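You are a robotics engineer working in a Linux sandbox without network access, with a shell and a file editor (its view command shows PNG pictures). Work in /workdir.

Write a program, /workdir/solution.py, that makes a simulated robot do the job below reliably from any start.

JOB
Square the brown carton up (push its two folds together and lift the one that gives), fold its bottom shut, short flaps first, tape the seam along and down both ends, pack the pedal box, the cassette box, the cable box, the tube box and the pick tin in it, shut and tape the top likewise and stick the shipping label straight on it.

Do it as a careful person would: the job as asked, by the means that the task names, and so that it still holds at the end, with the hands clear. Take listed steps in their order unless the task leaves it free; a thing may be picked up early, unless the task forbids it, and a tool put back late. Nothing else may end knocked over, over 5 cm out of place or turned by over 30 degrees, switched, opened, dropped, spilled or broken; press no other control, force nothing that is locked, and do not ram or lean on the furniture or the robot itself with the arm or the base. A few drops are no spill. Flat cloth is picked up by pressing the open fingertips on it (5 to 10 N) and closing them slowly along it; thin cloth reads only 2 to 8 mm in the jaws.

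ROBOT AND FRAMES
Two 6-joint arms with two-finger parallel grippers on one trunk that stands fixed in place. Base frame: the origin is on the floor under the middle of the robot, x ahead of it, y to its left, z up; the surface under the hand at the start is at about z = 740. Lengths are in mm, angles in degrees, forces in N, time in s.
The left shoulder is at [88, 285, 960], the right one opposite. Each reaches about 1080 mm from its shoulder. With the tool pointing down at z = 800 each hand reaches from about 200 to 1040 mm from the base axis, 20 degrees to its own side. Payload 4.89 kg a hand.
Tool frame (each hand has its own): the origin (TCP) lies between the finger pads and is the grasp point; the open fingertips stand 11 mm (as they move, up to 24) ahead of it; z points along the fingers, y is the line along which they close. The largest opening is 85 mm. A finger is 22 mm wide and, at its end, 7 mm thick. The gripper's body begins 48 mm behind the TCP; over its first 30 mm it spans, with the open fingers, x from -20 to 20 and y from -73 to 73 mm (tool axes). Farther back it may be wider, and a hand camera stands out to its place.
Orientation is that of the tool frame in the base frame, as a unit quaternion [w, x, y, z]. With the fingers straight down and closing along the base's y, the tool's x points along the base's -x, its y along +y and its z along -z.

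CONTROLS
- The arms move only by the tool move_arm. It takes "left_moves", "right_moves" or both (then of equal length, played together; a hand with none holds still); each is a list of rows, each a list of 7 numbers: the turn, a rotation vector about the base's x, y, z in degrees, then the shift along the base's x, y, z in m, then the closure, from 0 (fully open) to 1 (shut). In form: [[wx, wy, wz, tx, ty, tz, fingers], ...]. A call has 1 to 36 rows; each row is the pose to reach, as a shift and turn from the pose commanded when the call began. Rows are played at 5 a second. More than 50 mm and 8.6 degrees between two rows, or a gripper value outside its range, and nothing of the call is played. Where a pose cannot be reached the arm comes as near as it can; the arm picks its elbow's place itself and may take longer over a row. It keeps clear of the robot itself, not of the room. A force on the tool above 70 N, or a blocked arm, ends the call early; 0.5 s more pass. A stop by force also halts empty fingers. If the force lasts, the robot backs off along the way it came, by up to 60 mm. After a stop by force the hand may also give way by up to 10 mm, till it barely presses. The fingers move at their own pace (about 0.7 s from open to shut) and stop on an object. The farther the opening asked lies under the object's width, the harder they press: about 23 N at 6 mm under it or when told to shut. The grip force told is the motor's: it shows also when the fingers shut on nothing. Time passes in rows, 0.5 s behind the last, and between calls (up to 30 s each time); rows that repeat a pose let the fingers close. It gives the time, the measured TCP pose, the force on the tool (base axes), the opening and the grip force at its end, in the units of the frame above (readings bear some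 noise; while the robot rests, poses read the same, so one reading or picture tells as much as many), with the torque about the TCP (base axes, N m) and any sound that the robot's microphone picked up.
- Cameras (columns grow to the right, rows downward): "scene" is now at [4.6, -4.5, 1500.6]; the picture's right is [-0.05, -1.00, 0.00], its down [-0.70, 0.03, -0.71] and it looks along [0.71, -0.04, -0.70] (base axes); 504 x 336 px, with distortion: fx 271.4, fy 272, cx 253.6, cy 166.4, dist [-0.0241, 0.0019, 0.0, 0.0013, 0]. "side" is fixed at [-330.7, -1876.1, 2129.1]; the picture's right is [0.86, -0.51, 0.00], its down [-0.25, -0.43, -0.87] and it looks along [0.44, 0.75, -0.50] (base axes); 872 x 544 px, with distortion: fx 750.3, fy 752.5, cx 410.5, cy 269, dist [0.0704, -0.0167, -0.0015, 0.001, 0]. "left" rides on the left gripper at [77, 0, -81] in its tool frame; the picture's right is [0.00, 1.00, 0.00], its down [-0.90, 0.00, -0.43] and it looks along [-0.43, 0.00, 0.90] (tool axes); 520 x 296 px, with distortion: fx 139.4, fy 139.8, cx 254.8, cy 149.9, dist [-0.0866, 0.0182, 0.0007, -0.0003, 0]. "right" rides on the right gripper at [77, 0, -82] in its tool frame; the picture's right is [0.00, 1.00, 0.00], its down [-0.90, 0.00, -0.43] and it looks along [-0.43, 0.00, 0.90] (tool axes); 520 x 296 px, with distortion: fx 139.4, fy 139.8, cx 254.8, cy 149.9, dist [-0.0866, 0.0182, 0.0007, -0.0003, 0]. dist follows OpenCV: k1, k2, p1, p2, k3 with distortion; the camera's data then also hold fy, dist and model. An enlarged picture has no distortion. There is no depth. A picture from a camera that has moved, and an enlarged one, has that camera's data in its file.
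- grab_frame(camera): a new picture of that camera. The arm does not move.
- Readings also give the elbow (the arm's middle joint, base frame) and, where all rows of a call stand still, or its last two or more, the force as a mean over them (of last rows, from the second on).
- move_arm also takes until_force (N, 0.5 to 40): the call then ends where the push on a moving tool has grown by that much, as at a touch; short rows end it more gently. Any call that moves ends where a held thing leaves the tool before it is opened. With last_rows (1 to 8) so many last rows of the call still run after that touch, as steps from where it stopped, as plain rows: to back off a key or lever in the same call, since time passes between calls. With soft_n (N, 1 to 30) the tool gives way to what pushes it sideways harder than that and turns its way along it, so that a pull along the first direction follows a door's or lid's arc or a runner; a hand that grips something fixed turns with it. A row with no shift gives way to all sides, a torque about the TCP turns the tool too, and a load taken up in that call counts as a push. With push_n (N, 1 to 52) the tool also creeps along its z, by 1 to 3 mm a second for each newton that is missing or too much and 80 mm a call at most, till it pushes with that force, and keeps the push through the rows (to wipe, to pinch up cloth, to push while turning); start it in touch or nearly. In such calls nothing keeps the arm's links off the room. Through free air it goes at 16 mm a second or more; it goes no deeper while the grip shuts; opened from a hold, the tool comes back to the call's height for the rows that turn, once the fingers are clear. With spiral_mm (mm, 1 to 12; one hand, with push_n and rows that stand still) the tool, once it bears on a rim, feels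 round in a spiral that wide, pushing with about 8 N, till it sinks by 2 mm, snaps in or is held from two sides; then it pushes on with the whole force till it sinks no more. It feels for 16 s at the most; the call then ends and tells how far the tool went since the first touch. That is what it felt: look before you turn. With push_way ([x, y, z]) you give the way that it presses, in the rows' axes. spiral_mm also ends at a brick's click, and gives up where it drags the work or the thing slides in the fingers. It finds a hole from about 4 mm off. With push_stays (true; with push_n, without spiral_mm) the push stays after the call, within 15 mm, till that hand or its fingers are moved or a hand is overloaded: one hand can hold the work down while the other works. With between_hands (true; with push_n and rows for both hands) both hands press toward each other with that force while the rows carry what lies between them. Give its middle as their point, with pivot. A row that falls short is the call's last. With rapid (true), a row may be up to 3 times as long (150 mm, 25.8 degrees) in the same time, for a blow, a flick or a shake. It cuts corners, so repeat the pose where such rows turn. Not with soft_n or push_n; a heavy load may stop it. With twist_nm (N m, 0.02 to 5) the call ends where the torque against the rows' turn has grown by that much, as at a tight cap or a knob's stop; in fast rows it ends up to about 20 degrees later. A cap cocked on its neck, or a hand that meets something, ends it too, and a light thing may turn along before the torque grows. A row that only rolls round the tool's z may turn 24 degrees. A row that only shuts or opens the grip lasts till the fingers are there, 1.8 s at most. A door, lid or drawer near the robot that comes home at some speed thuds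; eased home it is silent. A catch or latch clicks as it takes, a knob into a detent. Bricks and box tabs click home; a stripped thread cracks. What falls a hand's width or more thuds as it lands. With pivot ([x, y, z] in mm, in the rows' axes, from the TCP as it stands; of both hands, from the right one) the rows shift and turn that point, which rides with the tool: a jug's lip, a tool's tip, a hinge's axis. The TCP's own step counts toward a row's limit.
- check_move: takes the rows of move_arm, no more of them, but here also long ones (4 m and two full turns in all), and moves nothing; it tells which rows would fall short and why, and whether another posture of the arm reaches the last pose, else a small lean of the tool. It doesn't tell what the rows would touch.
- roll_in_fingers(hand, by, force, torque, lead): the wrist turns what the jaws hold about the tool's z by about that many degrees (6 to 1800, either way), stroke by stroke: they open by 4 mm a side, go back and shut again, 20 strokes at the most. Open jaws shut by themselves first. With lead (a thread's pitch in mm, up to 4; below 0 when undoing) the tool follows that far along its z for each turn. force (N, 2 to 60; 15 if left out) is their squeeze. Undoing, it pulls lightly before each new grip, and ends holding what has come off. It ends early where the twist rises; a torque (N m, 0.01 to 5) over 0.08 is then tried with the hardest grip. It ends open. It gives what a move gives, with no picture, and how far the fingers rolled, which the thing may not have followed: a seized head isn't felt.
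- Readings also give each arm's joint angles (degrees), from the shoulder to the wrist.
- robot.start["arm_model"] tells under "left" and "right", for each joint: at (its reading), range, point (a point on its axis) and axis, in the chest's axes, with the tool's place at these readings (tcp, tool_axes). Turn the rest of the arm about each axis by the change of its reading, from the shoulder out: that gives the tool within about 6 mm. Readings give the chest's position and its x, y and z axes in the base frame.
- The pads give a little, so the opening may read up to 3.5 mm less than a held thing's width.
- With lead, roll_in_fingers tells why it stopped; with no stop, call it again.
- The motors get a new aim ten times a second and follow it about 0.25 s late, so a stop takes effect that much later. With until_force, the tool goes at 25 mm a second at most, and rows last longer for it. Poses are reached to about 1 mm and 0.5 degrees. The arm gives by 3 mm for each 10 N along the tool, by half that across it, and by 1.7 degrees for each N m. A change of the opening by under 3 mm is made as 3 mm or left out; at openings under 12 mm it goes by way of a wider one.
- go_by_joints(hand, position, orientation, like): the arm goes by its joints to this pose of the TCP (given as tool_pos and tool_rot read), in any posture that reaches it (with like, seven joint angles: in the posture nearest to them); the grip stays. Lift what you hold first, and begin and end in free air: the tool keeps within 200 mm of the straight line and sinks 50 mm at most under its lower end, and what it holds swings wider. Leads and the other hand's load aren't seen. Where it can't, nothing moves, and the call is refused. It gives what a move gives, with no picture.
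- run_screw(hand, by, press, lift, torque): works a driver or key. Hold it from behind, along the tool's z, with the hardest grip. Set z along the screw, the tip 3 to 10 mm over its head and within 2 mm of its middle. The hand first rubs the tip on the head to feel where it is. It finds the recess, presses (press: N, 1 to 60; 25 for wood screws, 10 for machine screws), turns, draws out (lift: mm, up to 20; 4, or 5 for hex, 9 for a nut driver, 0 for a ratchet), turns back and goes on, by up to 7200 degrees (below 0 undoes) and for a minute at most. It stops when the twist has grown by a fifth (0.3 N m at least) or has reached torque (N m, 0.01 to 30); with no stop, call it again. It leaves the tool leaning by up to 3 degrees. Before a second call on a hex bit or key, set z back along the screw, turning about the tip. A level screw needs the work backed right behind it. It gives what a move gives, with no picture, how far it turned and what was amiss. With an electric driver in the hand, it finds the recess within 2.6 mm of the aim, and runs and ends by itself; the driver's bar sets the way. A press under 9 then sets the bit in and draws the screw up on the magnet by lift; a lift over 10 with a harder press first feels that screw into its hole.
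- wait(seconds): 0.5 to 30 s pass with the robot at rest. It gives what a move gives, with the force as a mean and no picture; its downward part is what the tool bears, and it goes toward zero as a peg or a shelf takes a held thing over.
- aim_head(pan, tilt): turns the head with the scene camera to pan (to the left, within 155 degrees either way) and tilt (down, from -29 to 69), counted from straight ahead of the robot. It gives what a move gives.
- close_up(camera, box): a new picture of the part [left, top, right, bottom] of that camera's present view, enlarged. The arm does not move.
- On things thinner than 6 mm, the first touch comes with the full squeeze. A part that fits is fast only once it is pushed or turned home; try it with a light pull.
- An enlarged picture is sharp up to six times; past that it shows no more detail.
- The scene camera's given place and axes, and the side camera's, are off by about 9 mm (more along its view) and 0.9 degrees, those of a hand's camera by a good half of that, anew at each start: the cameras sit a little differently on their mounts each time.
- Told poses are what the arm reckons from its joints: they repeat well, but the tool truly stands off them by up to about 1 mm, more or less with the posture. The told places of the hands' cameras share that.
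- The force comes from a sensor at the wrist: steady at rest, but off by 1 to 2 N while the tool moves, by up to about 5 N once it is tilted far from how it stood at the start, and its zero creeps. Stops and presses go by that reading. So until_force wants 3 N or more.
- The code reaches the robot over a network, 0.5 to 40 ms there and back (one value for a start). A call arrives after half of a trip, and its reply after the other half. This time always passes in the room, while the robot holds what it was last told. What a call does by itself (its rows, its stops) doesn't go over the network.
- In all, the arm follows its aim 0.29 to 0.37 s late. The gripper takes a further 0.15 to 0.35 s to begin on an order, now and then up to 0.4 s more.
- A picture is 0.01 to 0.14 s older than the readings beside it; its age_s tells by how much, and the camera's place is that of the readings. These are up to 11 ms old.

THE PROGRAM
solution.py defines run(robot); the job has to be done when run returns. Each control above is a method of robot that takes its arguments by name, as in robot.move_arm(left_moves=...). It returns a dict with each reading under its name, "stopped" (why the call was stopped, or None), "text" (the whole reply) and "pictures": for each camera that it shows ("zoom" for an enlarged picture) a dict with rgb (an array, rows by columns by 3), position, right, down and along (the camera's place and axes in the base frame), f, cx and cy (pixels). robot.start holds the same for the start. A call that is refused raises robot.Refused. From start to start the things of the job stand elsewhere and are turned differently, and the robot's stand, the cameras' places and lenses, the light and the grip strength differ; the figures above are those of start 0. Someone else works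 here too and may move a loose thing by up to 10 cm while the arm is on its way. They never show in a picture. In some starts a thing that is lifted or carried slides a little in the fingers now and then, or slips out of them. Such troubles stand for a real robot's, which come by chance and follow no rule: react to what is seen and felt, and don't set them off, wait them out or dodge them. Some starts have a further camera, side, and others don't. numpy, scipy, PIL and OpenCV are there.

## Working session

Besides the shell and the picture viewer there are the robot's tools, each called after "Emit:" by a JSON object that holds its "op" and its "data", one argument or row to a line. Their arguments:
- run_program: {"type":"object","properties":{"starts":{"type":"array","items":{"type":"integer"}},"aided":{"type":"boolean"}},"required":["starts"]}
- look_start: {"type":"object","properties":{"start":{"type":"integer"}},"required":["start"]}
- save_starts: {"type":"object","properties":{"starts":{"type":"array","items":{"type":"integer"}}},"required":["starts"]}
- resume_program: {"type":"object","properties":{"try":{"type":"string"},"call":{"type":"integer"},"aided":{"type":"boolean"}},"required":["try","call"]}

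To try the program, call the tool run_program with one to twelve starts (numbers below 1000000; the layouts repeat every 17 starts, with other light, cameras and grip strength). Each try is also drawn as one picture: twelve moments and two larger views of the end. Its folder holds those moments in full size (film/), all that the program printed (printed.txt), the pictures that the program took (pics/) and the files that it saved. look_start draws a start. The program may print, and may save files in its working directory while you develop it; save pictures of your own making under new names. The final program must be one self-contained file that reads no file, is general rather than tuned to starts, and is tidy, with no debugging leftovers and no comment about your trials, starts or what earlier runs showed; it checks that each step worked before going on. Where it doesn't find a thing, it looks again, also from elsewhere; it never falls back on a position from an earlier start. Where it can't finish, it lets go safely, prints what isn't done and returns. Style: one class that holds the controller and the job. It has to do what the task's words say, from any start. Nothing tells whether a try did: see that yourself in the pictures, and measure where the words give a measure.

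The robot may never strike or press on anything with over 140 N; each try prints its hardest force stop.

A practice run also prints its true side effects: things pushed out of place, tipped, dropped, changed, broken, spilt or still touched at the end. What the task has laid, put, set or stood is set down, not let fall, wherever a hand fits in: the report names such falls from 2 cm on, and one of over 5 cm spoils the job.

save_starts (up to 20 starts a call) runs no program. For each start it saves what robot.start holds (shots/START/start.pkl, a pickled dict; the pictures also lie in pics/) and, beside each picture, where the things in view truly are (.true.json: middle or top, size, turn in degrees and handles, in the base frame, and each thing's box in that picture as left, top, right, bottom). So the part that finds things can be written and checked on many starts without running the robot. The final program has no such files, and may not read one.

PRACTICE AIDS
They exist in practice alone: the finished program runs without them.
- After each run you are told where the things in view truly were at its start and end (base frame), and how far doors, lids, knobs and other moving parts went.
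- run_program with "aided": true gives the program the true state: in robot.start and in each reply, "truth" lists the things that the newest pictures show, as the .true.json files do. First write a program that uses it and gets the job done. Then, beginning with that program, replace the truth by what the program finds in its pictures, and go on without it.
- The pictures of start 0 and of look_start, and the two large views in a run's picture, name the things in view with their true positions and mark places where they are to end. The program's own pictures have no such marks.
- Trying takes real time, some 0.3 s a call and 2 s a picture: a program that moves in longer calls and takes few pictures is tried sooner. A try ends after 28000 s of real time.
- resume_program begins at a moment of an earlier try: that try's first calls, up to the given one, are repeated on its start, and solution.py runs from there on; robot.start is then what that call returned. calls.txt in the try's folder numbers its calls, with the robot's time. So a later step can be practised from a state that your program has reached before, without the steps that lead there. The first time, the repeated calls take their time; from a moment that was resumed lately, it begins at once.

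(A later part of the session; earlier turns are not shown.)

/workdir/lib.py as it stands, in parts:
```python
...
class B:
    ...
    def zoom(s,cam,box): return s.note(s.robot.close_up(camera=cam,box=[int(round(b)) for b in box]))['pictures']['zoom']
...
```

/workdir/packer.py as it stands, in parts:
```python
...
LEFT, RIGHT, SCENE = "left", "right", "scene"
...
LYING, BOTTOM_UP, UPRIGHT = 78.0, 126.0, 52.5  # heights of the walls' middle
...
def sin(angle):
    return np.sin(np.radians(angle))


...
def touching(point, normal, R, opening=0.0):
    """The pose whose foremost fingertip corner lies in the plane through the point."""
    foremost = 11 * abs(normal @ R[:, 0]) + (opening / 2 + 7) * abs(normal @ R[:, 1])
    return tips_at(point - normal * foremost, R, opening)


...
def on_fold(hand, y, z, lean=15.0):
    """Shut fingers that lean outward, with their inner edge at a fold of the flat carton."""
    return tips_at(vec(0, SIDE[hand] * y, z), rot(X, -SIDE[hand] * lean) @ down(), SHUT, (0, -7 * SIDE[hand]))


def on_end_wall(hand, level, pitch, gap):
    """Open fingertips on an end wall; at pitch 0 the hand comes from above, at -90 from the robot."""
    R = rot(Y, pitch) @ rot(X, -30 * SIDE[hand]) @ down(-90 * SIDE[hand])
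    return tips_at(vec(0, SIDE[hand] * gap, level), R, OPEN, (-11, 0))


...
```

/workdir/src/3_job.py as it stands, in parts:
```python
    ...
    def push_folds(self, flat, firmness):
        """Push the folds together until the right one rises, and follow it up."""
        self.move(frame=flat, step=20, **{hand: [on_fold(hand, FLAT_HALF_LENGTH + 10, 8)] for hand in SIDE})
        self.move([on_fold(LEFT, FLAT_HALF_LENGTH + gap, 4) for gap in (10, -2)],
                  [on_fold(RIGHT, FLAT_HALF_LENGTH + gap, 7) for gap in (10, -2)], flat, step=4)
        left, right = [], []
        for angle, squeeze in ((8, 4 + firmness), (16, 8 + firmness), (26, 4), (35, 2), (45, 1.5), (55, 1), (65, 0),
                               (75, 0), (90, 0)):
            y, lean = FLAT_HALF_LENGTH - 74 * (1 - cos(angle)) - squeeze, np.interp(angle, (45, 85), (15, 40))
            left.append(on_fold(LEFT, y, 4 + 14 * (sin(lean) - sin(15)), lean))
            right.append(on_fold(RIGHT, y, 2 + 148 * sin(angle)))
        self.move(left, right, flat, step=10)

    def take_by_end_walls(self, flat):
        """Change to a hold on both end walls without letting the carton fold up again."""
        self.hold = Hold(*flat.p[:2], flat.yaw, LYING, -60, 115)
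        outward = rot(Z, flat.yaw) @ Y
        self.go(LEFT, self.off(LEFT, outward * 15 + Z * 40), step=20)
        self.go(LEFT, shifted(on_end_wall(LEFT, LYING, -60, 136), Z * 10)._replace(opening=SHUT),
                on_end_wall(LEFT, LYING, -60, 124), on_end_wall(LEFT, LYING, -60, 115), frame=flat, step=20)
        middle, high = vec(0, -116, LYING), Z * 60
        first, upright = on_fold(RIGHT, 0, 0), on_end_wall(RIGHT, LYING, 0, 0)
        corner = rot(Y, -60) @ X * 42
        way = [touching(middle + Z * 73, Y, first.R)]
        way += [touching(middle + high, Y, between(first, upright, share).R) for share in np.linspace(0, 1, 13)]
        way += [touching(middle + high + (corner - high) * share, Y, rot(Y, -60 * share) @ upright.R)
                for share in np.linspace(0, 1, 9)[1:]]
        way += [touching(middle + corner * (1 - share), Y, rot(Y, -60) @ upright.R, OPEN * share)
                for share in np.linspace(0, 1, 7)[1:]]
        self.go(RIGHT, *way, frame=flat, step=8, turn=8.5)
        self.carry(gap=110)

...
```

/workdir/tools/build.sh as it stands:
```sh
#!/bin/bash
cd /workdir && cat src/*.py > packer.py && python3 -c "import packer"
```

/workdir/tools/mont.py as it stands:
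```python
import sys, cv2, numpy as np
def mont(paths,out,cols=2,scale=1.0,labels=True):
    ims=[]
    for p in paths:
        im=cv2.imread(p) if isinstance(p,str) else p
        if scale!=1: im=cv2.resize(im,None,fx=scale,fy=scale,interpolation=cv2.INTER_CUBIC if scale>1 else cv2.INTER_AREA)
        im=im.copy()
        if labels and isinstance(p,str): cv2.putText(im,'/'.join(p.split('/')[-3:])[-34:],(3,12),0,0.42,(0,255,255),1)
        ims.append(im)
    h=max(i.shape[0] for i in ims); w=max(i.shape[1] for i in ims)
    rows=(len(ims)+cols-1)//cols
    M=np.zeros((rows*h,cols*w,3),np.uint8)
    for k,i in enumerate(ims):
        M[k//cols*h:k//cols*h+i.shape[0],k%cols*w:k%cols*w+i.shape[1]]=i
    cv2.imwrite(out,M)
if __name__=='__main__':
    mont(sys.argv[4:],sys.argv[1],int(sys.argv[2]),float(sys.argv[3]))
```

View /workdir/runs/049_start0/film.png

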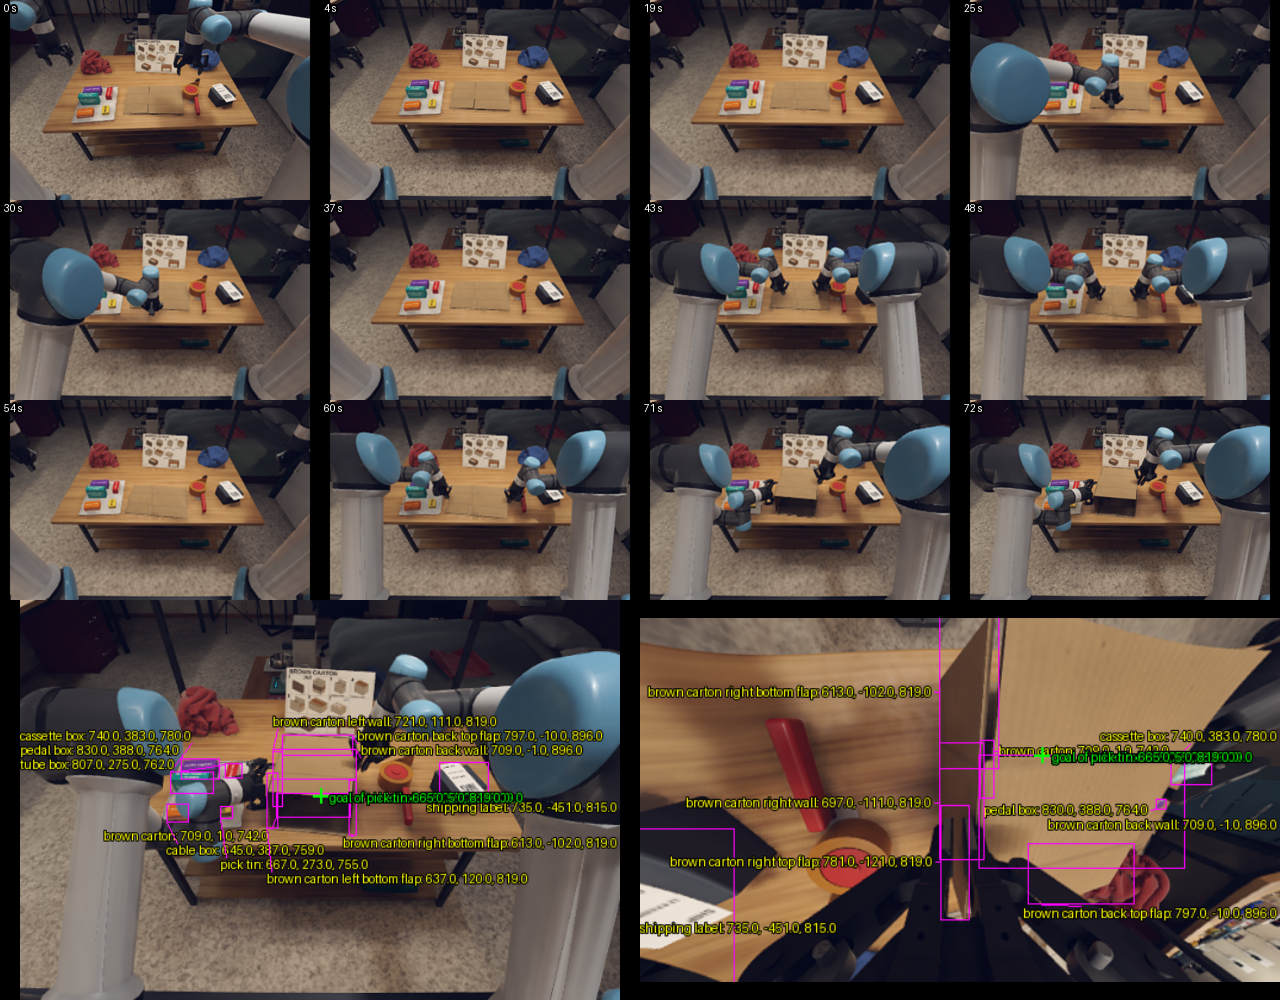

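```bash
cd /workdir && tail -25 runs/049_start0/calls.txt | cut -c1-220; grep -n "def " stages.py
```

```text
54 37.1 s grab_frame
55 37.1 s close_up
56 37.1 s close_up
57 37.2 s close_up
58 37.2 s close_up
59 37.5 s close_up
60 41.7 s move_arm
61 41.7 s close_up
62 43.4 s move_arm
63 44.4 s move_arm
64 45.5 s move_arm
65 46.6 s move_arm
66 48.4 s move_arm
67 49.5 s move_arm
68 53.3 s move_arm
69 53.4 s close_up
70 53.5 s close_up
71 57.0 s move_arm
72 57.0 s close_up
73 58.4 s move_arm
74 59.9 s move_arm
75 65.0 s move_arm
76 66.2 s move_arm
77 70.9 s move_arm
78 72.2 s move_arm
3:def tip(w): y=37-(85.4-w)/2; return 11+np.sqrt(57.5**2-y*y)-44
4:def G(w): return 1-w/85
5:def sind(a): return np.sin(np.radians(a))
6:def cosd(a): return np.cos(np.radians(a))
7:def flat_pose(b):
9:def wall(b):
12:def drag(b,c2,yaw2):
18:def poke(h,yaw,edge,t):
22:def square(b,end=90):
24:    def both(A,C,tl=15,tr=15): return [poke(L,yaw,A,tl)],[poke(Rr,yaw,C,tr)]
29:    def at(a,d):
37:def sync2(b,l,r,v=40,w=8,**kw):
50:def on_plane(mid,n,R,w):
54:def handover(b,c,yaw,p0=-60):
65:def hold_pose(h,c,yaw,pitch,gap,tilt=30,w=85):
70:def holds(c,yaw,pitch,gap,shear=0):
75:def turn(b,c,yaw,c2,yaw2,p0=-60,p1=30,lift=75,pre=25,squeeze=4,overfold=0):
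76:    def both(*a): return [hold_pose(L,*a)],[hold_pose(Rr,*a)]
95:def edge_pose(edge,n,R,w=0):
99:def flap_pose(hinge,inw,a,r,R,w=0,off=4):
103:def face(half,a,r): return half-r*sind(a)+4*cosd(a), r*cosd(a)+4*sind(a)
104:def hold_long(c,yaw,H,up,y=30,w=64,tilt=25):
107:def crease(b,c,yaw,H,deep=100,w=40):
109:    def S(h,a,back=0,up=0):
113:    def both(seq): return [S(L,*a) for a in seq],[S(Rr,*a) for a in seq]
118:def shut(b,c,yaw,H,pics=True):
123:    def A(a,back=0,up=0,t=24):
126:    def Bs(a,back=0,up=0):
133:    def Bl(a,y=-42,back=0,up=0):
142:    def Al(a,back=0,up=0):
148:def gun_grip(u=40,tau=30,w=4):
151:def gun_at(roller,yaw,lean):
154:def tool_of(gun,grip): return gun[0]+gun[1]@grip[0],gun[1]@grip[1]
155:def overfold(b,cc,yaw,p1=30,amount=48):
161:def carry(b,cc,yaw,p,c2,yaw2,p2,n=8,gap=110):
164:def let_go(b,cc,yaw,p):
166:def take_gun(b,home,tau=48,u=45):
171:def gun_in_hand(b,g):
174:def shut2(b,c,yaw,H,near0=0):
176:    def S(h,a,back=0,up=0):
180:    def both(seq): return [S(L,*a) for a in seq],[S(Rr,*a) for a in seq]
184:    def A(a,back=0,up=0,t=14):
187:    def Bs(a,back=0,up=0):
195:    def Bl(a,y=-42,back=0,up=0):
204:    def Al(a,back=0,up=0):
210:def side_hold(top,yaw,up=0,az=30,tilt=55,ey=45):
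213:def tape(b,top,yaw,g):
215:    def P(y,z,l): return tool_of(gun_at(top+Rz@V(0,y,z),yaw,l),g)
217:    def rep(t): print(t,'F',Rz.T@(b.F(Rr)-F0),'L',Rz.T@b.F(L),pose(b),[l for l in b.r['text'].split('\n') if 'heard' in l])
227:def put_gun(b,home,g):
231:def seize(b,c,yaw,pitch,high=False):
236:def flip(b,c,yaw,c2,yaw2):
243:def splay(b,c,yaw,amount=75):
245:    def pinch(h,up=0,a=0,w=30):
256:def pack(b,c,yaw,which=range(5)):
269:def pose(b):
```

```bash
cd /workdir && sed -n 1,95p stages.py
```

```text
from lib import *
TZ=740.
def tip(w): y=37-(85.4-w)/2; return 11+np.sqrt(57.5**2-y*y)-44
def G(w): return 1-w/85
def sind(a): return np.sin(np.radians(a))
def cosd(a): return np.cos(np.radians(a))
def flat_pose(b):
    t=b.T['inside']; R=rot(Z,t['yaw']+90); return V(*t['top'][:2],0)+R@V(45,-75,0),t['yaw']+90
def wall(b):
    for k in sorted(('left wall','right wall','back wall'),key=lambda k:-b.T.get(k,{'stamp':-1})['stamp']):
        return b.T[k]['now'] if k!='back wall' else 180-b.T[k]['now']
def drag(b,c2,yaw2):
    c,yaw=flat_pose(b); e=rot(Z,yaw)@Y; e2=rot(Z,yaw2)@Y
    b.go2([(c+e*110+Z*800,down(0),1)],[(c-e*110+Z*800,down(0),1)])
    b.go2([(c+e*110+Z*772.5,)],[(c-e*110+Z*774,)],v=10); b.st('press')
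    b.go2([(c2+e2*110+Z*772.5,down(yaw2-yaw))],[(c2-e2*110+Z*774,down(yaw2-yaw))],v=15); b.st('dragged')
    b.go2([(b.p[L]+Z*60,)],[(b.p[Rr]+Z*60,)]); print(flat_pose(b))
def poke(h,yaw,edge,t):
    """pose that puts the inner corner of the shut fingertips at edge"""
    s=1 if h==L else -1; R=rot(Z,yaw)@rot(X,-s*t)@DOWN
    return edge-R@V(0,-7*s,24),R,1
def square(b,end=90):
    c,yaw=flat_pose(b); e=rot(Z,yaw)@Y
    def both(A,C,tl=15,tr=15): return [poke(L,yaw,A,tl)],[poke(Rr,yaw,C,tr)]
    l,r=both(c+e*194+Z*800,c-e*194+Z*800); l2,r2=both(c+e*194+Z*748,c-e*194+Z*748)
    b.go2(l+l2,r+r2)
    A=c+e*184+Z*(TZ+4); C=c-e*184+Z*(TZ+7.5)
    b.go2(*both(A+e*10,C-e*10)); b.go2(*both(A-e*2,C+e*2),v=4); b.st('sq')
    def at(a,d):
        shift=-e*74*(1-cosd(a)); tl=15+25*np.clip((a-45)/40,0,1)
        return both(A+shift-e*d+Z*(14*(sind(tl)-sind(15))),C+shift+e*(148*(1-cosd(a))+d)+Z*(148*(sind(a)-sind(2))),tl)
    for seq in [[(8,4),(16,8),(26,4)],[(35,2),(45,1.5),(55,1),(65,0),(75,0),(end,0)]]:
        l,r=[],[]
        for a,d in seq: x=at(a,d); l+=x[0]; r+=x[1]
        sync2(b,l,r,v=10); print(f'a{a} d{d} wall {wall(b)} dist {np.linalg.norm(b.pos(L)-b.pos(Rr)):.1f}',b.F(L),b.F(Rr))
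    return c+Z*(TZ+78),yaw
def sync2(b,l,r,v=40,w=8,**kw):
    """way points of both hands, reached together"""
    out={L:[],Rr:[]}; cur={h:(b.p[h],b.R[h],b.g[h]) for h in out}
    for wl,wr in zip(l,r):
        nx={}
        for h,q in ((L,wl),(Rr,wr)):
            q=tuple(q)+(None,)*3; nx[h]=tuple(c if a is None else a for a,c in zip(q,cur[h]))
        d={h:Rot.from_matrix(nx[h][1]@cur[h][1].T).as_rotvec() for h in out}
        n=int(max(1,*[np.ceil(np.linalg.norm(nx[h][0]-cur[h][0])/v-1e-6) for h in out],*[np.ceil(np.degrees(np.linalg.norm(d[h]))/w-1e-6) for h in out]))
        for h in out:
            for k in range(1,n+1): out[h].append((cur[h][0]+(nx[h][0]-cur[h][0])*k/n,Rot.from_rotvec(d[h]*k/n).as_matrix()@cur[h][1],cur[h][2]+(nx[h][2]-cur[h][2])*k/n))
        cur=nx
    return b.play(out,**kw)
def on_plane(mid,n,R,w):
    """pose with the middle of the fingertips over mid and their foremost corner on the plane through mid (n points into the plane)"""
    reach=max(np.dot(n,R@V(a,c,0)) for a in (-11,11) for c in (-w/2-7,w/2+7))
    return mid-n*reach-R@V(0,0,tip(w)),R,G(w)
def handover(b,c,yaw,p0=-60):
    Rz=rot(Z,yaw); e=Rz@Y
    hp=hold_pose(L,c,yaw,p0,114+12)
    b.go(L,(b.p[L]+e*15+Z*40,),(hp[0]+e*10+Z*10,hp[1]),hold_pose(L,c,yaw,p0,114+10),hold_pose(L,c,yaw,p0,115),v=20); b.st(f'left holds {wall(b)}')
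    R0=b.R[Rr]; R1=hold_pose(Rr,c,yaw,0,0)[1]; d=Rot.from_matrix(R1@R0.T).as_rotvec()
    w=c-e*116; way=[on_plane(w+Z*73,e,R0,0),on_plane(w+Z*60,e,R0,0)]
    way+=[on_plane(w+Z*60,e,Rot.from_rotvec(d*k/12).as_matrix()@R0,0) for k in range(1,13)]
    up=Rz@rot(Y,p0)@X*np.sign(-p0)
    for k in range(1,9): way.append(on_plane(w+Z*60+(up*42-Z*60)*k/8,e,hold_pose(Rr,c,yaw,p0*k/8,0)[1],0))
    for k in range(1,7): way.append(on_plane(w+up*42*(1-k/6),e,hold_pose(Rr,c,yaw,p0,0)[1],85*k/6))
    b.go(Rr,*way,v=8,w=8.5); b.st(f'right holds {wall(b)}')
def hold_pose(h,c,yaw,pitch,gap,tilt=30,w=85):
    """pitch: 0 = fingers down, -90 = fingers forward; gap = distance of the fingertip edges from the middle"""
    s=1 if h==L else -1
    Rw=rot(Z,yaw)@rot(Y,pitch); R=Rw@rot(X,-s*tilt)@down(-90*s)
    return c+Rw@Y*s*gap+R@V(11,0,-tip(w)),R,G(w)
def holds(c,yaw,pitch,gap,shear=0):
    Rw=rot(Z,yaw)@rot(Y,pitch); out=[]
    for h,sg in ((L,1),(Rr,-1)):
        p,R,g=hold_pose(h,c,yaw,pitch,gap); out.append((p,R,g))
    return out
def turn(b,c,yaw,c2,yaw2,p0=-60,p1=30,lift=75,pre=25,squeeze=4,overfold=0):
    def both(*a): return [hold_pose(L,*a)],[hold_pose(Rr,*a)]
    if pre:
        l,r=both(c,yaw,p0,114+pre)
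        b.go2([(l[0][0]+Z*110,l[0][1],0)]+l,[(r[0][0]+Z*110,r[0][1],0)]+r); b.st('pre')
    b.go2(*both(c,yaw,p0,114-squeeze),v=6); b.st(f'held wall {wall(b)}')
    l,r=both(c+Z*lift,yaw,p0,114-squeeze)
    for k in range(1,13):
        f=k/12; cc=c+(c2-c)*f; cc[2]=c[2]+lift+(c2[2]+20-c[2]-lift)*f
        a=both(cc,yaw+(yaw2-yaw)*f,p0+(p1-p0)*f,114-squeeze); l+=a[0]; r+=a[1]
    sync2(b,l,r,v=25); b.st('turned'); b.carton()
    if overfold:
        l,r=[],[]; Rz=rot(Z,yaw2)
        for a in list(np.linspace(0,overfold,6)[1:])+list(np.linspace(overfold,0,6)[1:]):
            d=Rz@V(110*sind(a),-110*(1-cosd(a)),0)
            l.append(hold_pose(L,cc+d,yaw2,p1,114-squeeze)); r.append(hold_pose(Rr,cc-d,yaw2,p1,114-squeeze))
        sync2(b,l[:5],r[:5],v=10); b.st(f'over {wall(b)}'); sync2(b,l[5:],r[5:],v=10); b.st(f'back {wall(b)}')
    b.go2(*both(c2-Z*10,yaw2,p1,114-squeeze),v=5,until_force=3); b.st('down')
    cc=c2+Z*(b.pos(L)[2]-hold_pose(L,c2,yaw2,p1,114)[0][2]); print('set at',cc)
    b.go2(*both(cc,yaw2,p1,114+30),v=8); b.st('rel'); b.carton()
def edge_pose(edge,n,R,w=0):
```

```bash
cd /workdir && sed -n 148,280p stages.py
```

```text
def gun_grip(u=40,tau=30,w=4):
    """tool pose in the gun's frame"""
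    return V(u,0,w),rot(Y,-tau)@down(180)
def gun_at(roller,yaw,lean):
    """gun frame (origin, axes) with its roller's middle at roller, travelling along the carton's +y, handle leaning ahead"""
    R=rot(Z,yaw)@rot(X,-lean)@np.column_stack([-Z,-Y,-X]); return roller-R@ROLLER,R
def tool_of(gun,grip): return gun[0]+gun[1]@grip[0],gun[1]@grip[1]
def overfold(b,cc,yaw,p1=30,amount=48):
    l,r=[],[]; Rz=rot(Z,yaw)
    for a in list(np.linspace(0,amount,9)[1:])+list(np.linspace(amount,0,9)[1:]):
        d=Rz@V(110*sind(a),-110*(1-cosd(a)),0)
        l.append(hold_pose(L,cc+d,yaw,p1,110)); r.append(hold_pose(Rr,cc-d,yaw,p1,110))
    sync2(b,l,r,v=12)
def carry(b,cc,yaw,p,c2,yaw2,p2,n=8,gap=110):
    a=[(cc+(c2-cc)*f,yaw+(yaw2-yaw)*f,p+(p2-p)*f,gap) for f in np.linspace(0,1,n+1)[1:]]
    sync2(b,[hold_pose(L,*x) for x in a],[hold_pose(Rr,*x) for x in a],v=20)
def let_go(b,cc,yaw,p):
    sync2(b,[hold_pose(L,cc,yaw,p,110),hold_pose(L,cc,yaw,p,144)],[hold_pose(Rr,cc,yaw,p,110),hold_pose(Rr,cc,yaw,p,144)],v=6)
def take_gun(b,home,tau=48,u=45):
    g=gun_grip(u,tau,2); p,R=tool_of(home,g)
    b.go(Rr,(b.p[Rr]+Z*30,),(p+Z*190,down(90)),(p+Z*110,tool_of(home,gun_grip(u,20))[1],G(45)),(p+Z*45,R),(p,)); b.grip(Rr,G(8),4); b.st('gripped')
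    b.go(Rr,(p+Z*70,),v=15); b.st('lifted'); print(b.T['red tape gun'])
    return g
def gun_in_hand(b,g):
    t=b.T['red tape gun']; R=b.ori(Rr); p=b.pos(Rr); Rg=R@g[1].T
    print('   gun: handle off',Rg.T@(V(*t['handles'][0])-(p-Rg@g[0])),'centre',Rg.T@(V(*t['centre'])-(p-Rg@g[0])),b.n-t['stamp'],'w',b.W(Rr),'M',b.M(Rr))
def shut2(b,c,yaw,H,near0=0):
    Rz=rot(Z,yaw+180); ex,ey=Rz@X,Rz@Y; w=40
    def S(h,a,back=0,up=0):
        s=1 if h==Rr else -1; t=40 if h==L else 10*min(a,60)/60; R=Rz@rot(X,-t*s)@down(-90*s)
        d,z=face(110,a,62); n=-s*ey*cosd(a)-Z*sind(a)
        return edge_pose(c+ey*s*(d+back)+Z*(H+z+up)+n*2*a/90,n,R,w)
    def both(seq): return [S(L,*a) for a in seq],[S(Rr,*a) for a in seq]
    sync2(b,*both([(0,22,0),(0,10)]))
    sync2(b,*both([(a,) for a in range(0,101,10)]),v=15); b.st('crease'); b.carton(1)
    RB=Rz@rot(X,55)@down(90)
    def A(a,back=0,up=0,t=14):
        RA=Rz@rot(X,-t)@down(180)
        d,z=face(110,a,63); return c+ex*33+ey*(d+back+2*cosd(a))+Z*(H+z+up)-RA@V(0,-46,tip(85)),RA,0
    def Bs(a,back=0,up=0):
        d,z=face(110,a,58); n=ey*cosd(a)-Z*sind(a)
        return edge_pose(c-ex*6-ey*(d+back)+Z*(H+z+up)+n*3*a/90,n,RB)
    l,r=both([(80,),(60,),(40,),(30,10,25)])
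    sync2(b,l+[Bs(35,10,35),Bs(35)],r+[A(35,0,35,0),A(35,t=0)],v=30); b.carton(1)
    seq=list(range(40,91,10))
    sync2(b,[Bs(a) for a in seq+[99]*5],[A(a,t=min(14,(a-35)*.7)) for a in seq+[94]]+[A(94+3*k/4,t=14-3.5*k) for k in range(1,5)],v=15); b.st('pivot'); b.carton(1)
    RB2=Rz@rot(Y,-25)@rot(X,30)@down(90)
    def Bl(a,y=-42,back=0,up=0):
        d,z=face(74,a,68-6*min(a,30)/30); n=ex*cosd(a)-Z*sind(a)
        return edge_pose(c+ey*y-ex*(d+back)+Z*(H+4+z+up)+n*3*a/90,n,RB2)
    p=b.p[L]
    b.go(L,(p-ey*45+Z*35,),(p-ey*90+Z*40,),Bl(0,-160,30),Bl(0,-42,25),Bl(0,-42,5))
    pA=b.p[Rr]; seq=(0,5,10,15,20,30,40,50,60,70,80,90)
    r=sync2(b,[Bl(a) for a in seq],[(pA-Z*6*min(a,40)/40,) for a in seq],v=15,until_force=14); b.st(f'long1'); b.carton(1)
    if r['stopped']: b.zoom_at('scene',c+Z*H,500); raise SystemExit
    RA2=Rz@rot(X,-25)@down(-90); w=36
    def Al(a,back=0,up=0):
        d,z=face(74,a,65-(65-74+w/2)*np.clip(a,0,60)/60); return c+ey*30+ex*(d-w/2+back)+Z*(H+4+z+up)-RA2@V(11,0,tip(w)),RA2,G(w)
    b.go2([(b.p[L]-Z*7,)],[(b.p[Rr]+Z*100,),Al(near0,12,50),Al(near0,12)],v=40); b.st('B presses'); b.carton(1)
    b.go(Rr,*[Al(a) for a in list(range(near0,91,10))+[94]],v=15,until_force=15); b.st('long2'); b.carton(1)
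    b.go(L,(b.p[L]+Z*25-ey*10,),hold_long(c,yaw,H,15,40,40),hold_long(c,yaw,H,-5,40,40),v=20); b.st('left holds')
    b.go(Rr,(b.p[Rr]+Z*30+ey*15,),(b.p[Rr]+Z*50+ey*40+ex*150,)); b.st('held'); b.carton(1)
def side_hold(top,yaw,up=0,az=30,tilt=55,ey=45):
    Rz=rot(Z,yaw); R=Rz@rot(Z,az)@rot(Y,tilt)@down(0)
    return edge_pose(top+Rz@V(58,ey,up),-Z,R)
def tape(b,top,yaw,g):
    Rz=rot(Z,yaw)
    def P(y,z,l): return tool_of(gun_at(top+Rz@V(0,y,z),yaw,l),g)
    b.go(Rr,(b.p[Rr]+Z*80,),P(-165,-20,-5),P(-145,-55,-5)); b.st('before wall'); F0=b.F(Rr)
    def rep(t): print(t,'F',Rz.T@(b.F(Rr)-F0),'L',Rz.T@b.F(L),pose(b),[l for l in b.r['text'].split('\n') if 'heard' in l])
    b.go(Rr,P(-121,-55,-5),v=6); rep('wall')
    b.go(Rr,P(-121,-8,-5),P(-118,4,-5),P(-110,10,-5),P(-20,10,0),v=10); rep('top')
    b.go(L,(b.p[L]+Z*20+Rz@V(0,10,0),),side_hold(top,yaw,20)); b.go(L,side_hold(top,yaw,-9),v=6); rep('side hold')
    b.go(Rr,P(60,10,25),P(108,10,42),v=12); rep('end')
    b.go(Rr,P(116,9,45),P(124,9,48),P(131,4,52),P(131,-6,52),P(122,-8,52),P(122,-55,52),v=6); rep('down')
    for l in (48,45,42,39,36):
        b.go(Rr,P(122,-55,l),w=1.5); rep(l)
        if 'snap' in b.r['text']: break
    b.go(Rr,P(150,-52,l+3),v=10); rep('off')
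def put_gun(b,home,g):
    p,R=tool_of(home,g)
    b.go(Rr,(b.p[Rr]+Z*130,),(p+Z*330,),(p+Z*200,R),(p+Z*15,)); b.go(Rr,(p-Z*3,),v=5,until_force=4); b.st('gun down')
    b.grip(Rr,G(50),3); b.go(Rr,(p+Z*60,),(p+Z*200,),(p+Z*220,down(90)))
def seize(b,c,yaw,pitch,high=False):
    l,r=hold_pose(L,c,yaw,pitch,140),hold_pose(Rr,c,yaw,pitch,140)
    if high: sync2(b,[(l[0]+Z*130,l[1],0),l],[(r[0]+Z*130,r[1],0),r])
    else: sync2(b,[l],[r])
    carry(b,c,yaw,pitch,c,yaw,pitch,n=1); b.st('seized')
def flip(b,c,yaw,c2,yaw2):
    seize(b,c+Z*866,yaw,-60,True)
    carry(b,c+Z*866,yaw,-60,c+Z*897,yaw,-60,n=2); carry(b,c+Z*897,yaw,-60,c2+Z*897,0,30,n=12); carry(b,c2+Z*897,0,30,c2+Z*818,0,30,n=8); let_go(b,c2+Z*818,0,30); b.carton(1)
    carry(b,c2+Z*818,0,30,c2+Z*818,0,-60,gap=140,n=12); seize(b,c2+Z*818,0,-60)
    carry(b,c2+Z*818,0,-60,c2+Z*850,0,-60,n=2); carry(b,c2+Z*850,0,-60,c2+Z*850,0,30,n=12); carry(b,c2+Z*850,0,30,c2+Z*795,0,30,n=6); let_go(b,c2+Z*795,0,30); b.carton(1)
    carry(b,c2+Z*795,0,30,c2+Z*795,0,-20,gap=140); seize(b,c2+Z*795,0,-20)
    carry(b,c2+Z*795,0,-20,c2+Z*801,0,-20,n=1); carry(b,c2+Z*801,0,-20,c2+Z*801,yaw2,-20); carry(b,c2+Z*801,yaw2,-20,c2+Z*795,yaw2,-20,n=2); let_go(b,c2+Z*795,yaw2,-20); b.carton(1)
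def splay(b,c,yaw,amount=75):
    Rz=rot(Z,yaw); ex,ey=Rz@X,Rz@Y
    def pinch(h,up=0,a=0,w=30):
        s=1 if h==L else -1; T=Rz@rot(Y,s*a)
        return c+ex*74*s+ey*35*s+Z*843.5+T@V(2*s,0,45+24+up),T@down(-90*s),G(w)
    sync2(b,[(b.p[L]+Z*150,),pinch(L,55),pinch(L)],[(b.p[Rr]+Z*150,),pinch(Rr,55),pinch(Rr)]); b.st('straddle')
    b.play({h:[(b.p[h],b.R[h],1)]*3 for h in (L,Rr)}); b.st('pinched')
    b.go(Rr,*[pinch(Rr,0,a,0) for a in np.linspace(0,amount,10)[1:]]); b.st('bent'); b.carton(1)
    b.go(Rr,*[pinch(Rr,0,a,0) for a in np.linspace(amount,amount/2,5)[1:]]); b.st('eased'); b.carton(1)
    b.grip(Rr,G(30),3); b.go(Rr,pinch(Rr,65,amount/2)); b.st('right off'); b.carton(1)
    b.grip(L,G(30),3); b.go2([pinch(L,65)],[(V(600,-300,1050),down(90))]); b.carton(1)
# name, width, height, grip depth, place of the inner/lower edge, lean, floor
ITEMS=[('pedal box',55,40,28,36,15,748),('cassette box',36,72,25,-66,-18,748),('cable box',50,30,18,42,15,788),('tube box',36,36,14,-31,0,744),('pick tin',42,22,16,-34,0,780)]
def pack(b,c,yaw,which=range(5)):
    Rz=rot(Z,yaw)
    for i in which:
        name,w,h,deep,edge,lean,floor=ITEMS[i]; t=b.T[name]; p=V(*t['centre'][:2],744+h-deep+tip(w))
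        a=(t['yaw']+90)%180-90; R=down(a)
        b.go(L,(V(*b.p[L][:2],1020),),(V(*p[:2],1020),R,G(w+16)),(p+Z*50,),(p,)); b.grip(L,G(w-8),4); F0=b.F(L)
        b.go(L,(p+Z*20,),v=10); b.st(name+' lifted',[L])
        R=Rz@rot(X,lean)@DOWN; side=1 if (lean>0 or lean==0) else -1
        q=c+Rz@X*(6 if lean else 12)+Rz@Y*edge+Z*floor-R@V(0,-side*w/2,h-deep+tip(w))
        top=q-R[:,2]*(1000-q[2])/-R[2,2]
        b.go(L,(V(*p[:2],1000),),(top,R),(q-R[:,2]*25,)); r=b.go(L,(q-Z*3,),v=8,until_force=4); b.st(f'set {q}',[L])
        b.grip(L,G(w+8),3); b.go(L,(q-R[:,2]*40,),v=10); b.go(L,(top,))
        print('   ',{k:((Rz.T@(V(*t['centre'])-c)).round(),t['yaw']-yaw,t['tilt']) for k,t in b.T.items() if k in [x[0] for x in ITEMS[:i+1]]},pose(b))
def pose(b):
    """middle and yaw of the standing carton from the freshest wall"""
    k=max(('brown carton','back wall','left wall','right wall'),key=lambda k:(b.T.get(k,{'stamp':-1})['stamp'],k=='brown carton')); t=b.T[k]; p=V(*t['centre'][:2],0)
    if k!='brown carton': return k,p
    yaw=(t['yaw']+90)%180; ex=rot(Z,yaw)@X
    return p-ex*76*np.sign((p-V(700,0,0))@ex),yaw
```

```bash
cd /workdir && python3 - <<'EOF'
import re
p='src/3_job.py'; s=open(p).read()
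s=s.replace("""            right.append(on_fold(RIGHT, y, 2 + 148 * sin(angle)))""","""            right.append(on_fold(RIGHT, y, 2 + 148 * sin(angle), np.interp(angle, (35, 90), (15, 60))))""")
s=s.replace("""        first, upright = on_fold(RIGHT, 0, 0), on_end_wall(RIGHT, LYING, 0, 0)""","""        first, upright = on_fold(RIGHT, 0, 0, 60), on_end_wall(RIGHT, LYING, 0, 0)""")
s=s.replace("""        way = [touching(middle + Z * 73, Y, first.R)]
        way += [touching""","""        way = [touching""")
open(p,'w').write(s)
EOF
tools/build.sh; python3 tools/dry.py "[(0,),(7,)]"
```

```text
0 flat [759. -18.] -3 -> [700.   0.] -5 route 2 12 folds [42. 77.] [78. 77.] work [705. -15.] [204.] 91 br -6 t 497 
     
7 flat [690. -62.] 1 -> [770. -60.] 10 route 2 -10 folds [29. 65.] [59. 65.] work [705. -15.] [165.] 82 br -12 t 494 
     
```

Emit:
{"op": "run_program", "data": {
  "starts": [0]
}}

```text
start 0: the program ran to its end; ended at 258 s after 203 calls; force stops 0; side effects: wj gun is still touched; picture: runs/050_start0/film.png
truly, at the start (base frame, mm): pedal box middle [830.0, 388.0, 764.0], turned -84.0 degrees; brown carton inside top [718.0, 59.0, 818.0], turned -93.0 degrees; cassette box middle [740.0, 383.0, 780.0], turned -89.0 degrees; cable box middle [645.0, 387.0, 759.0], turned -83.0 degrees; tube box middle [807.0, 275.0, 762.0], turned 1.0 degrees; pick tin middle [667.0, 273.0, 755.0], turned 7.0 degrees; shipping label middle [735.0, -451.0, 815.0], turned -74.0 degrees; brown carton right bottom flap middle [670.0, -124.0, 744.0], turned to -0.0 degrees (shut 90.0, open 0.0); brown carton back bottom flap middle [667.0, -89.0, 751.0], turned to 0.0 degrees (shut 90.0, open 0.0); red tape gun middle [756.0, -267.0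, 769.0], turned -5.0 degrees; brown carton back wall middle [756.0, -93.0, 751.0], turned to 178.0 degrees (shut 90.0, open 0.0); white order tray middle [738.0, 343.0, 746.0], turned -87.0 degrees; brown carton back top flap middle [845.0, -97.0, 751.0], turned to 0.0 degrees (shut 90.0, open 0.0); brown carton front bottom flap middle [674.0, 61.0, 742.0], turned to 0.0 degrees (shut 90.0, open 0.0); label feeder middle [738.0, -451.0, 777.0], turned -74.0 degrees; brown carton left bottom flap middle [680.0, 96.0, 748.0], turned to 0.0 degrees (shut 90.0, open 0.0)
truly, at the end (base frame, mm): brown carton middle [343.0, -47.0, 2.0], turned -110.0 degrees; pedal box middle [830.0, 388.0, 764.0], turned -84.0 degrees; cassette box middle [740.0, 383.0, 780.0], turned -89.0 degrees; cable box middle [645.0, 387.0, 759.0], turned -83.0 degrees; tube box middle [807.0, 275.0, 762.0], turned 1.0 degrees; pick tin middle [667.0, 273.0, 755.0], turned 7.0 degrees; shipping label middle [735.0, -451.0, 815.0], turned -74.0 degrees; red tape gun middle [577.0, 55.0, 1006.0], turned -50.0 degrees; white order tray middle [738.0, 343.0, 746.0], turned -87.0 degrees
truly, parts that move: brown carton right bottom flap turns from 90 (shut) to 0 (open) degrees: -0 at the start, -0 to 99.9 on the way, 88 at the end; brown carton back bottom flap turns from 90 (shut) to 0 (open) degrees: 0 at the start, -1.2 to 90.3 on the way, 52 at the end; brown carton back wall turns from 90 (shut) to 0 (open) degrees: 178 at the start, 89 to 178 on the way, 91.2 at the end; brown carton back top flap turns from 90 (shut) to 0 (open) degrees: 0 at the start, -1.6 to 0.5 on the way, -1.6 at the end; brown carton front bottom flap turns from 90 (shut) to 0 (open) degrees: 0 at the start,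 -1.5 to 90.3 on the way, 51.8 at the end; brown carton left bottom flap turns from 90 (shut) to 0 (open) degrees: 0 at the start, 0 to 98.3 on the way, 87.9 at the end; brown carton left wall turns from 90 (shut) to 0 (open) degrees: 2 at the start, 2 to 91 on the way, 91 at the end; brown carton left top flap turns from 90 (shut) to 0 (open) degrees: 0 at the start, 0 to 0 on the way, 0 at the end
[83] t=54 DONE 0 look the table over real 82
[108] t=96 square [ 1.9 -2.   0. ] 3.5 0.76 8.2
[123] t=119 DONE 1 square the carton up real 155
[124] t=119 see carton (708,-20,51.1) 0.70
[126] t=122 see carton (709,-21,50.9) 0.63
[130] t=135 short flaps
[132] t=143 long1
[133] t=147 B presses
[134] t=152 long2
[137] t=158 held
[138] t=158 see carton (697,-20,55.0) 0.68
[138] t=158 DONE 2 fold the bottom shut real 199
[144] t=162 MISS tape gun (657,-278,-3.8) 0.57
[155] t=177 MISS tape gun
[157] t=177 MISS tape gun (816,-285,155.3) 0.42
[159] t=177 MISS tape gun (821,-276,159.8) 0.41
[161] t=177 MISS tape gun
[162] t=177 MISS tape gun
[171] t=188 MISS tape gun
[176] t=200 MISS tape gun (671,-14,-3.1) 0.12
[183] t=216 gun gripped
[185] t=219 gun lifted
[187] t=225 far wall [0.1 4.  0.1] -2.0
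[188] t=230 mid [-1.   7.6 -7.8]
[191] heard: thud
[191] t=241 end [-0.9 -1.1  1.1]
[195] t=248 near wall [-0.1 -0.1  0.4] -7.0
[196] t=251 down [0.1 0.7 0.3] heard: ripheard: ripheard: thud
Traceback (most recent call last):
  File "/workdir/dev.py", line 44, in play
    try: step()
         ~~~~^^
  File "/workdir/packer.py", line 1162, in tape
    self.run_tape(self.take_gun())
    ~~~~~~~~~~~~~^^^^^^^^^^^^^^^^^
  File "/workdir/packer.py", line 1155, in run_tape
    raise RuntimeError("the tape does not tear off")
RuntimeError: the tape does not tear off

table 739.7832192447006
```

View /workdir/runs/050_start0/film.png

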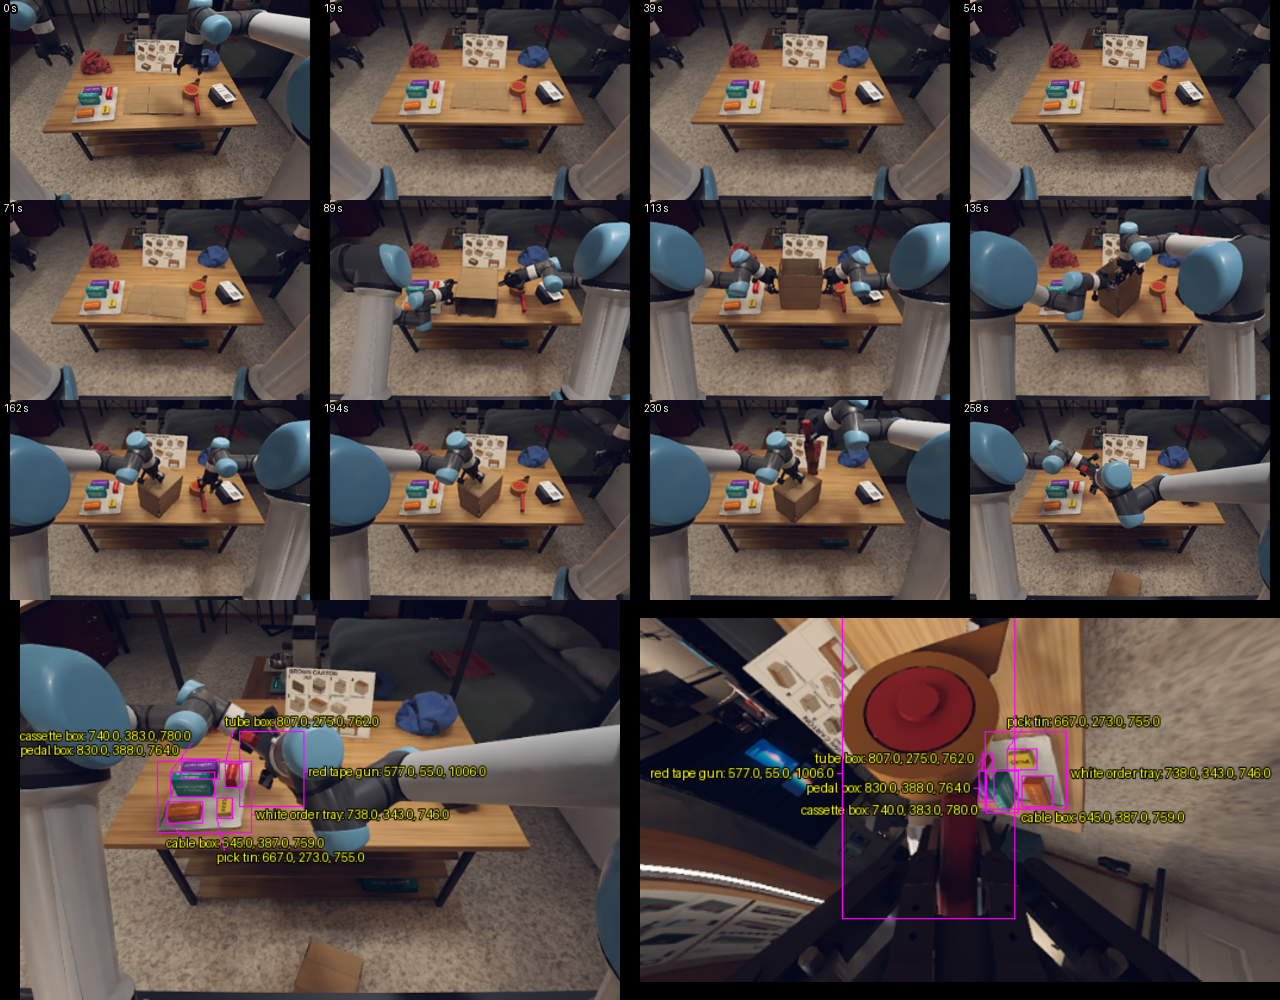

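```bash
cd /workdir && sed -n 124,203p runs/050_start0/calls.txt | tr '\n' ';' | sed 's/move_arm/m/g; s/close_up/c/g; s/ s / /g'; ls runs/050_start0/pics | tail -42 | grep png | tr '\n' ' '; ls runs/050_start0/film
```

```text
124 119.2 c;125 122.0 m;126 122.0 c;127 124.3 m;128 127.2 m;129 131.7 m;130 134.6 m;131 137.8 m;132 142.8 m;133 146.9 m;134 152.0 m;135 154.0 m;136 155.7 m;137 157.9 m;138 158.0 c;139 158.2 c;140 158.2 check_move;141 158.3 check_move;142 158.3 c;143 162.4 m;144 162.4 c;145 165.5 m;146 165.6 c;147 168.7 m;148 170.3 m;149 172.2 m;150 172.2 check_move;151 172.2 check_move;152 173.3 m;153 175.1 m;154 177.0 m;155 177.0 c;156 177.1 c;157 177.2 c;158 177.2 c;159 177.3 c;160 177.4 c;161 177.4 c;162 177.5 c;163 180.0 m;164 182.4 m;165 182.4 grab_frame;166 182.5 c;167 182.6 grab_frame;168 182.6 c;169 182.7 check_move;170 188.4 m;171 188.4 c;172 194.3 m;173 194.3 c;174 194.4 check_move;175 200.1 m;176 200.1 c;177 206.0 m;178 206.0 c;179 206.1 check_move;180 211.8 m;181 212.8 m;182 214.1 m;183 215.9 m;184 217.6 m;185 218.8 m;186 223.7 m;187 225.2 m;188 229.6 m;189 234.1 m;190 235.8 m;191 241.0 m;192 245.1 m;193 246.2 m;194 247.2 m;195 248.3 m;196 250.6 m;197 251.8 m;198 252.9 m;199 253.9 m;200 255.0 m;201 256.1 m;202 257.1 m;203 258.2 m;160_zoom.png 161_zoom.png 164_zoom.png 167_zoom.png 169_zoom.png 179_zoom.png 180_zoom.png 181_zoom.png 182_zoom.png 183_zoom.png 184_zoom.png 185_zoom.png 186_zoom.png 190_right.png 191_zoom.png 192_right.png 193_zoom.png 196_zoom.png 199_zoom.png 202_zoom.png 205_zoom.png 00_0s.png
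01_19s.png
02_39s.png
03_54s.png
04_71s.png
05_89s.png
06_113s.png
07_135s.png
08_162s.png
09_194s.png
10_230s.png
11_258s.png
```

```bash
cd /workdir && rm -f tmp/m.png && python3 - <<'EOF'
import cv2,sys
sys.path.insert(0,'tools')
from mont import mont
R='runs/050_start0/'
a=[cv2.imread(R+'film/'+f) for f in ('09_194s.png','10_230s.png')]
print(a[0].shape)
h,w=a[0].shape[:2]
a=[cv2.resize(i[int(h*.1):int(h*.7),int(w*.3):int(w*.8)],(490,392),interpolation=cv2.INTER_CUBIC) for i in a]
import glob
fs=sorted(glob.glob(R+'pics/*zoom.png'))[-21:]
print([f[-12:-9] for f in fs])
b=[cv2.resize(cv2.imread(R+f'pics/{n}_zoom.png'),(490,330)) for n in (160,164,167,179,196,199,202)]
mont(a+b,'tmp/m.png',3)
EOF
```

```text
(400, 640, 3)
['142', '144', '160', '161', '164', '167', '169', '179', '180', '181', '182', '183', '184', '185', '186', '191', '193', '196', '199', '202', '205']
```

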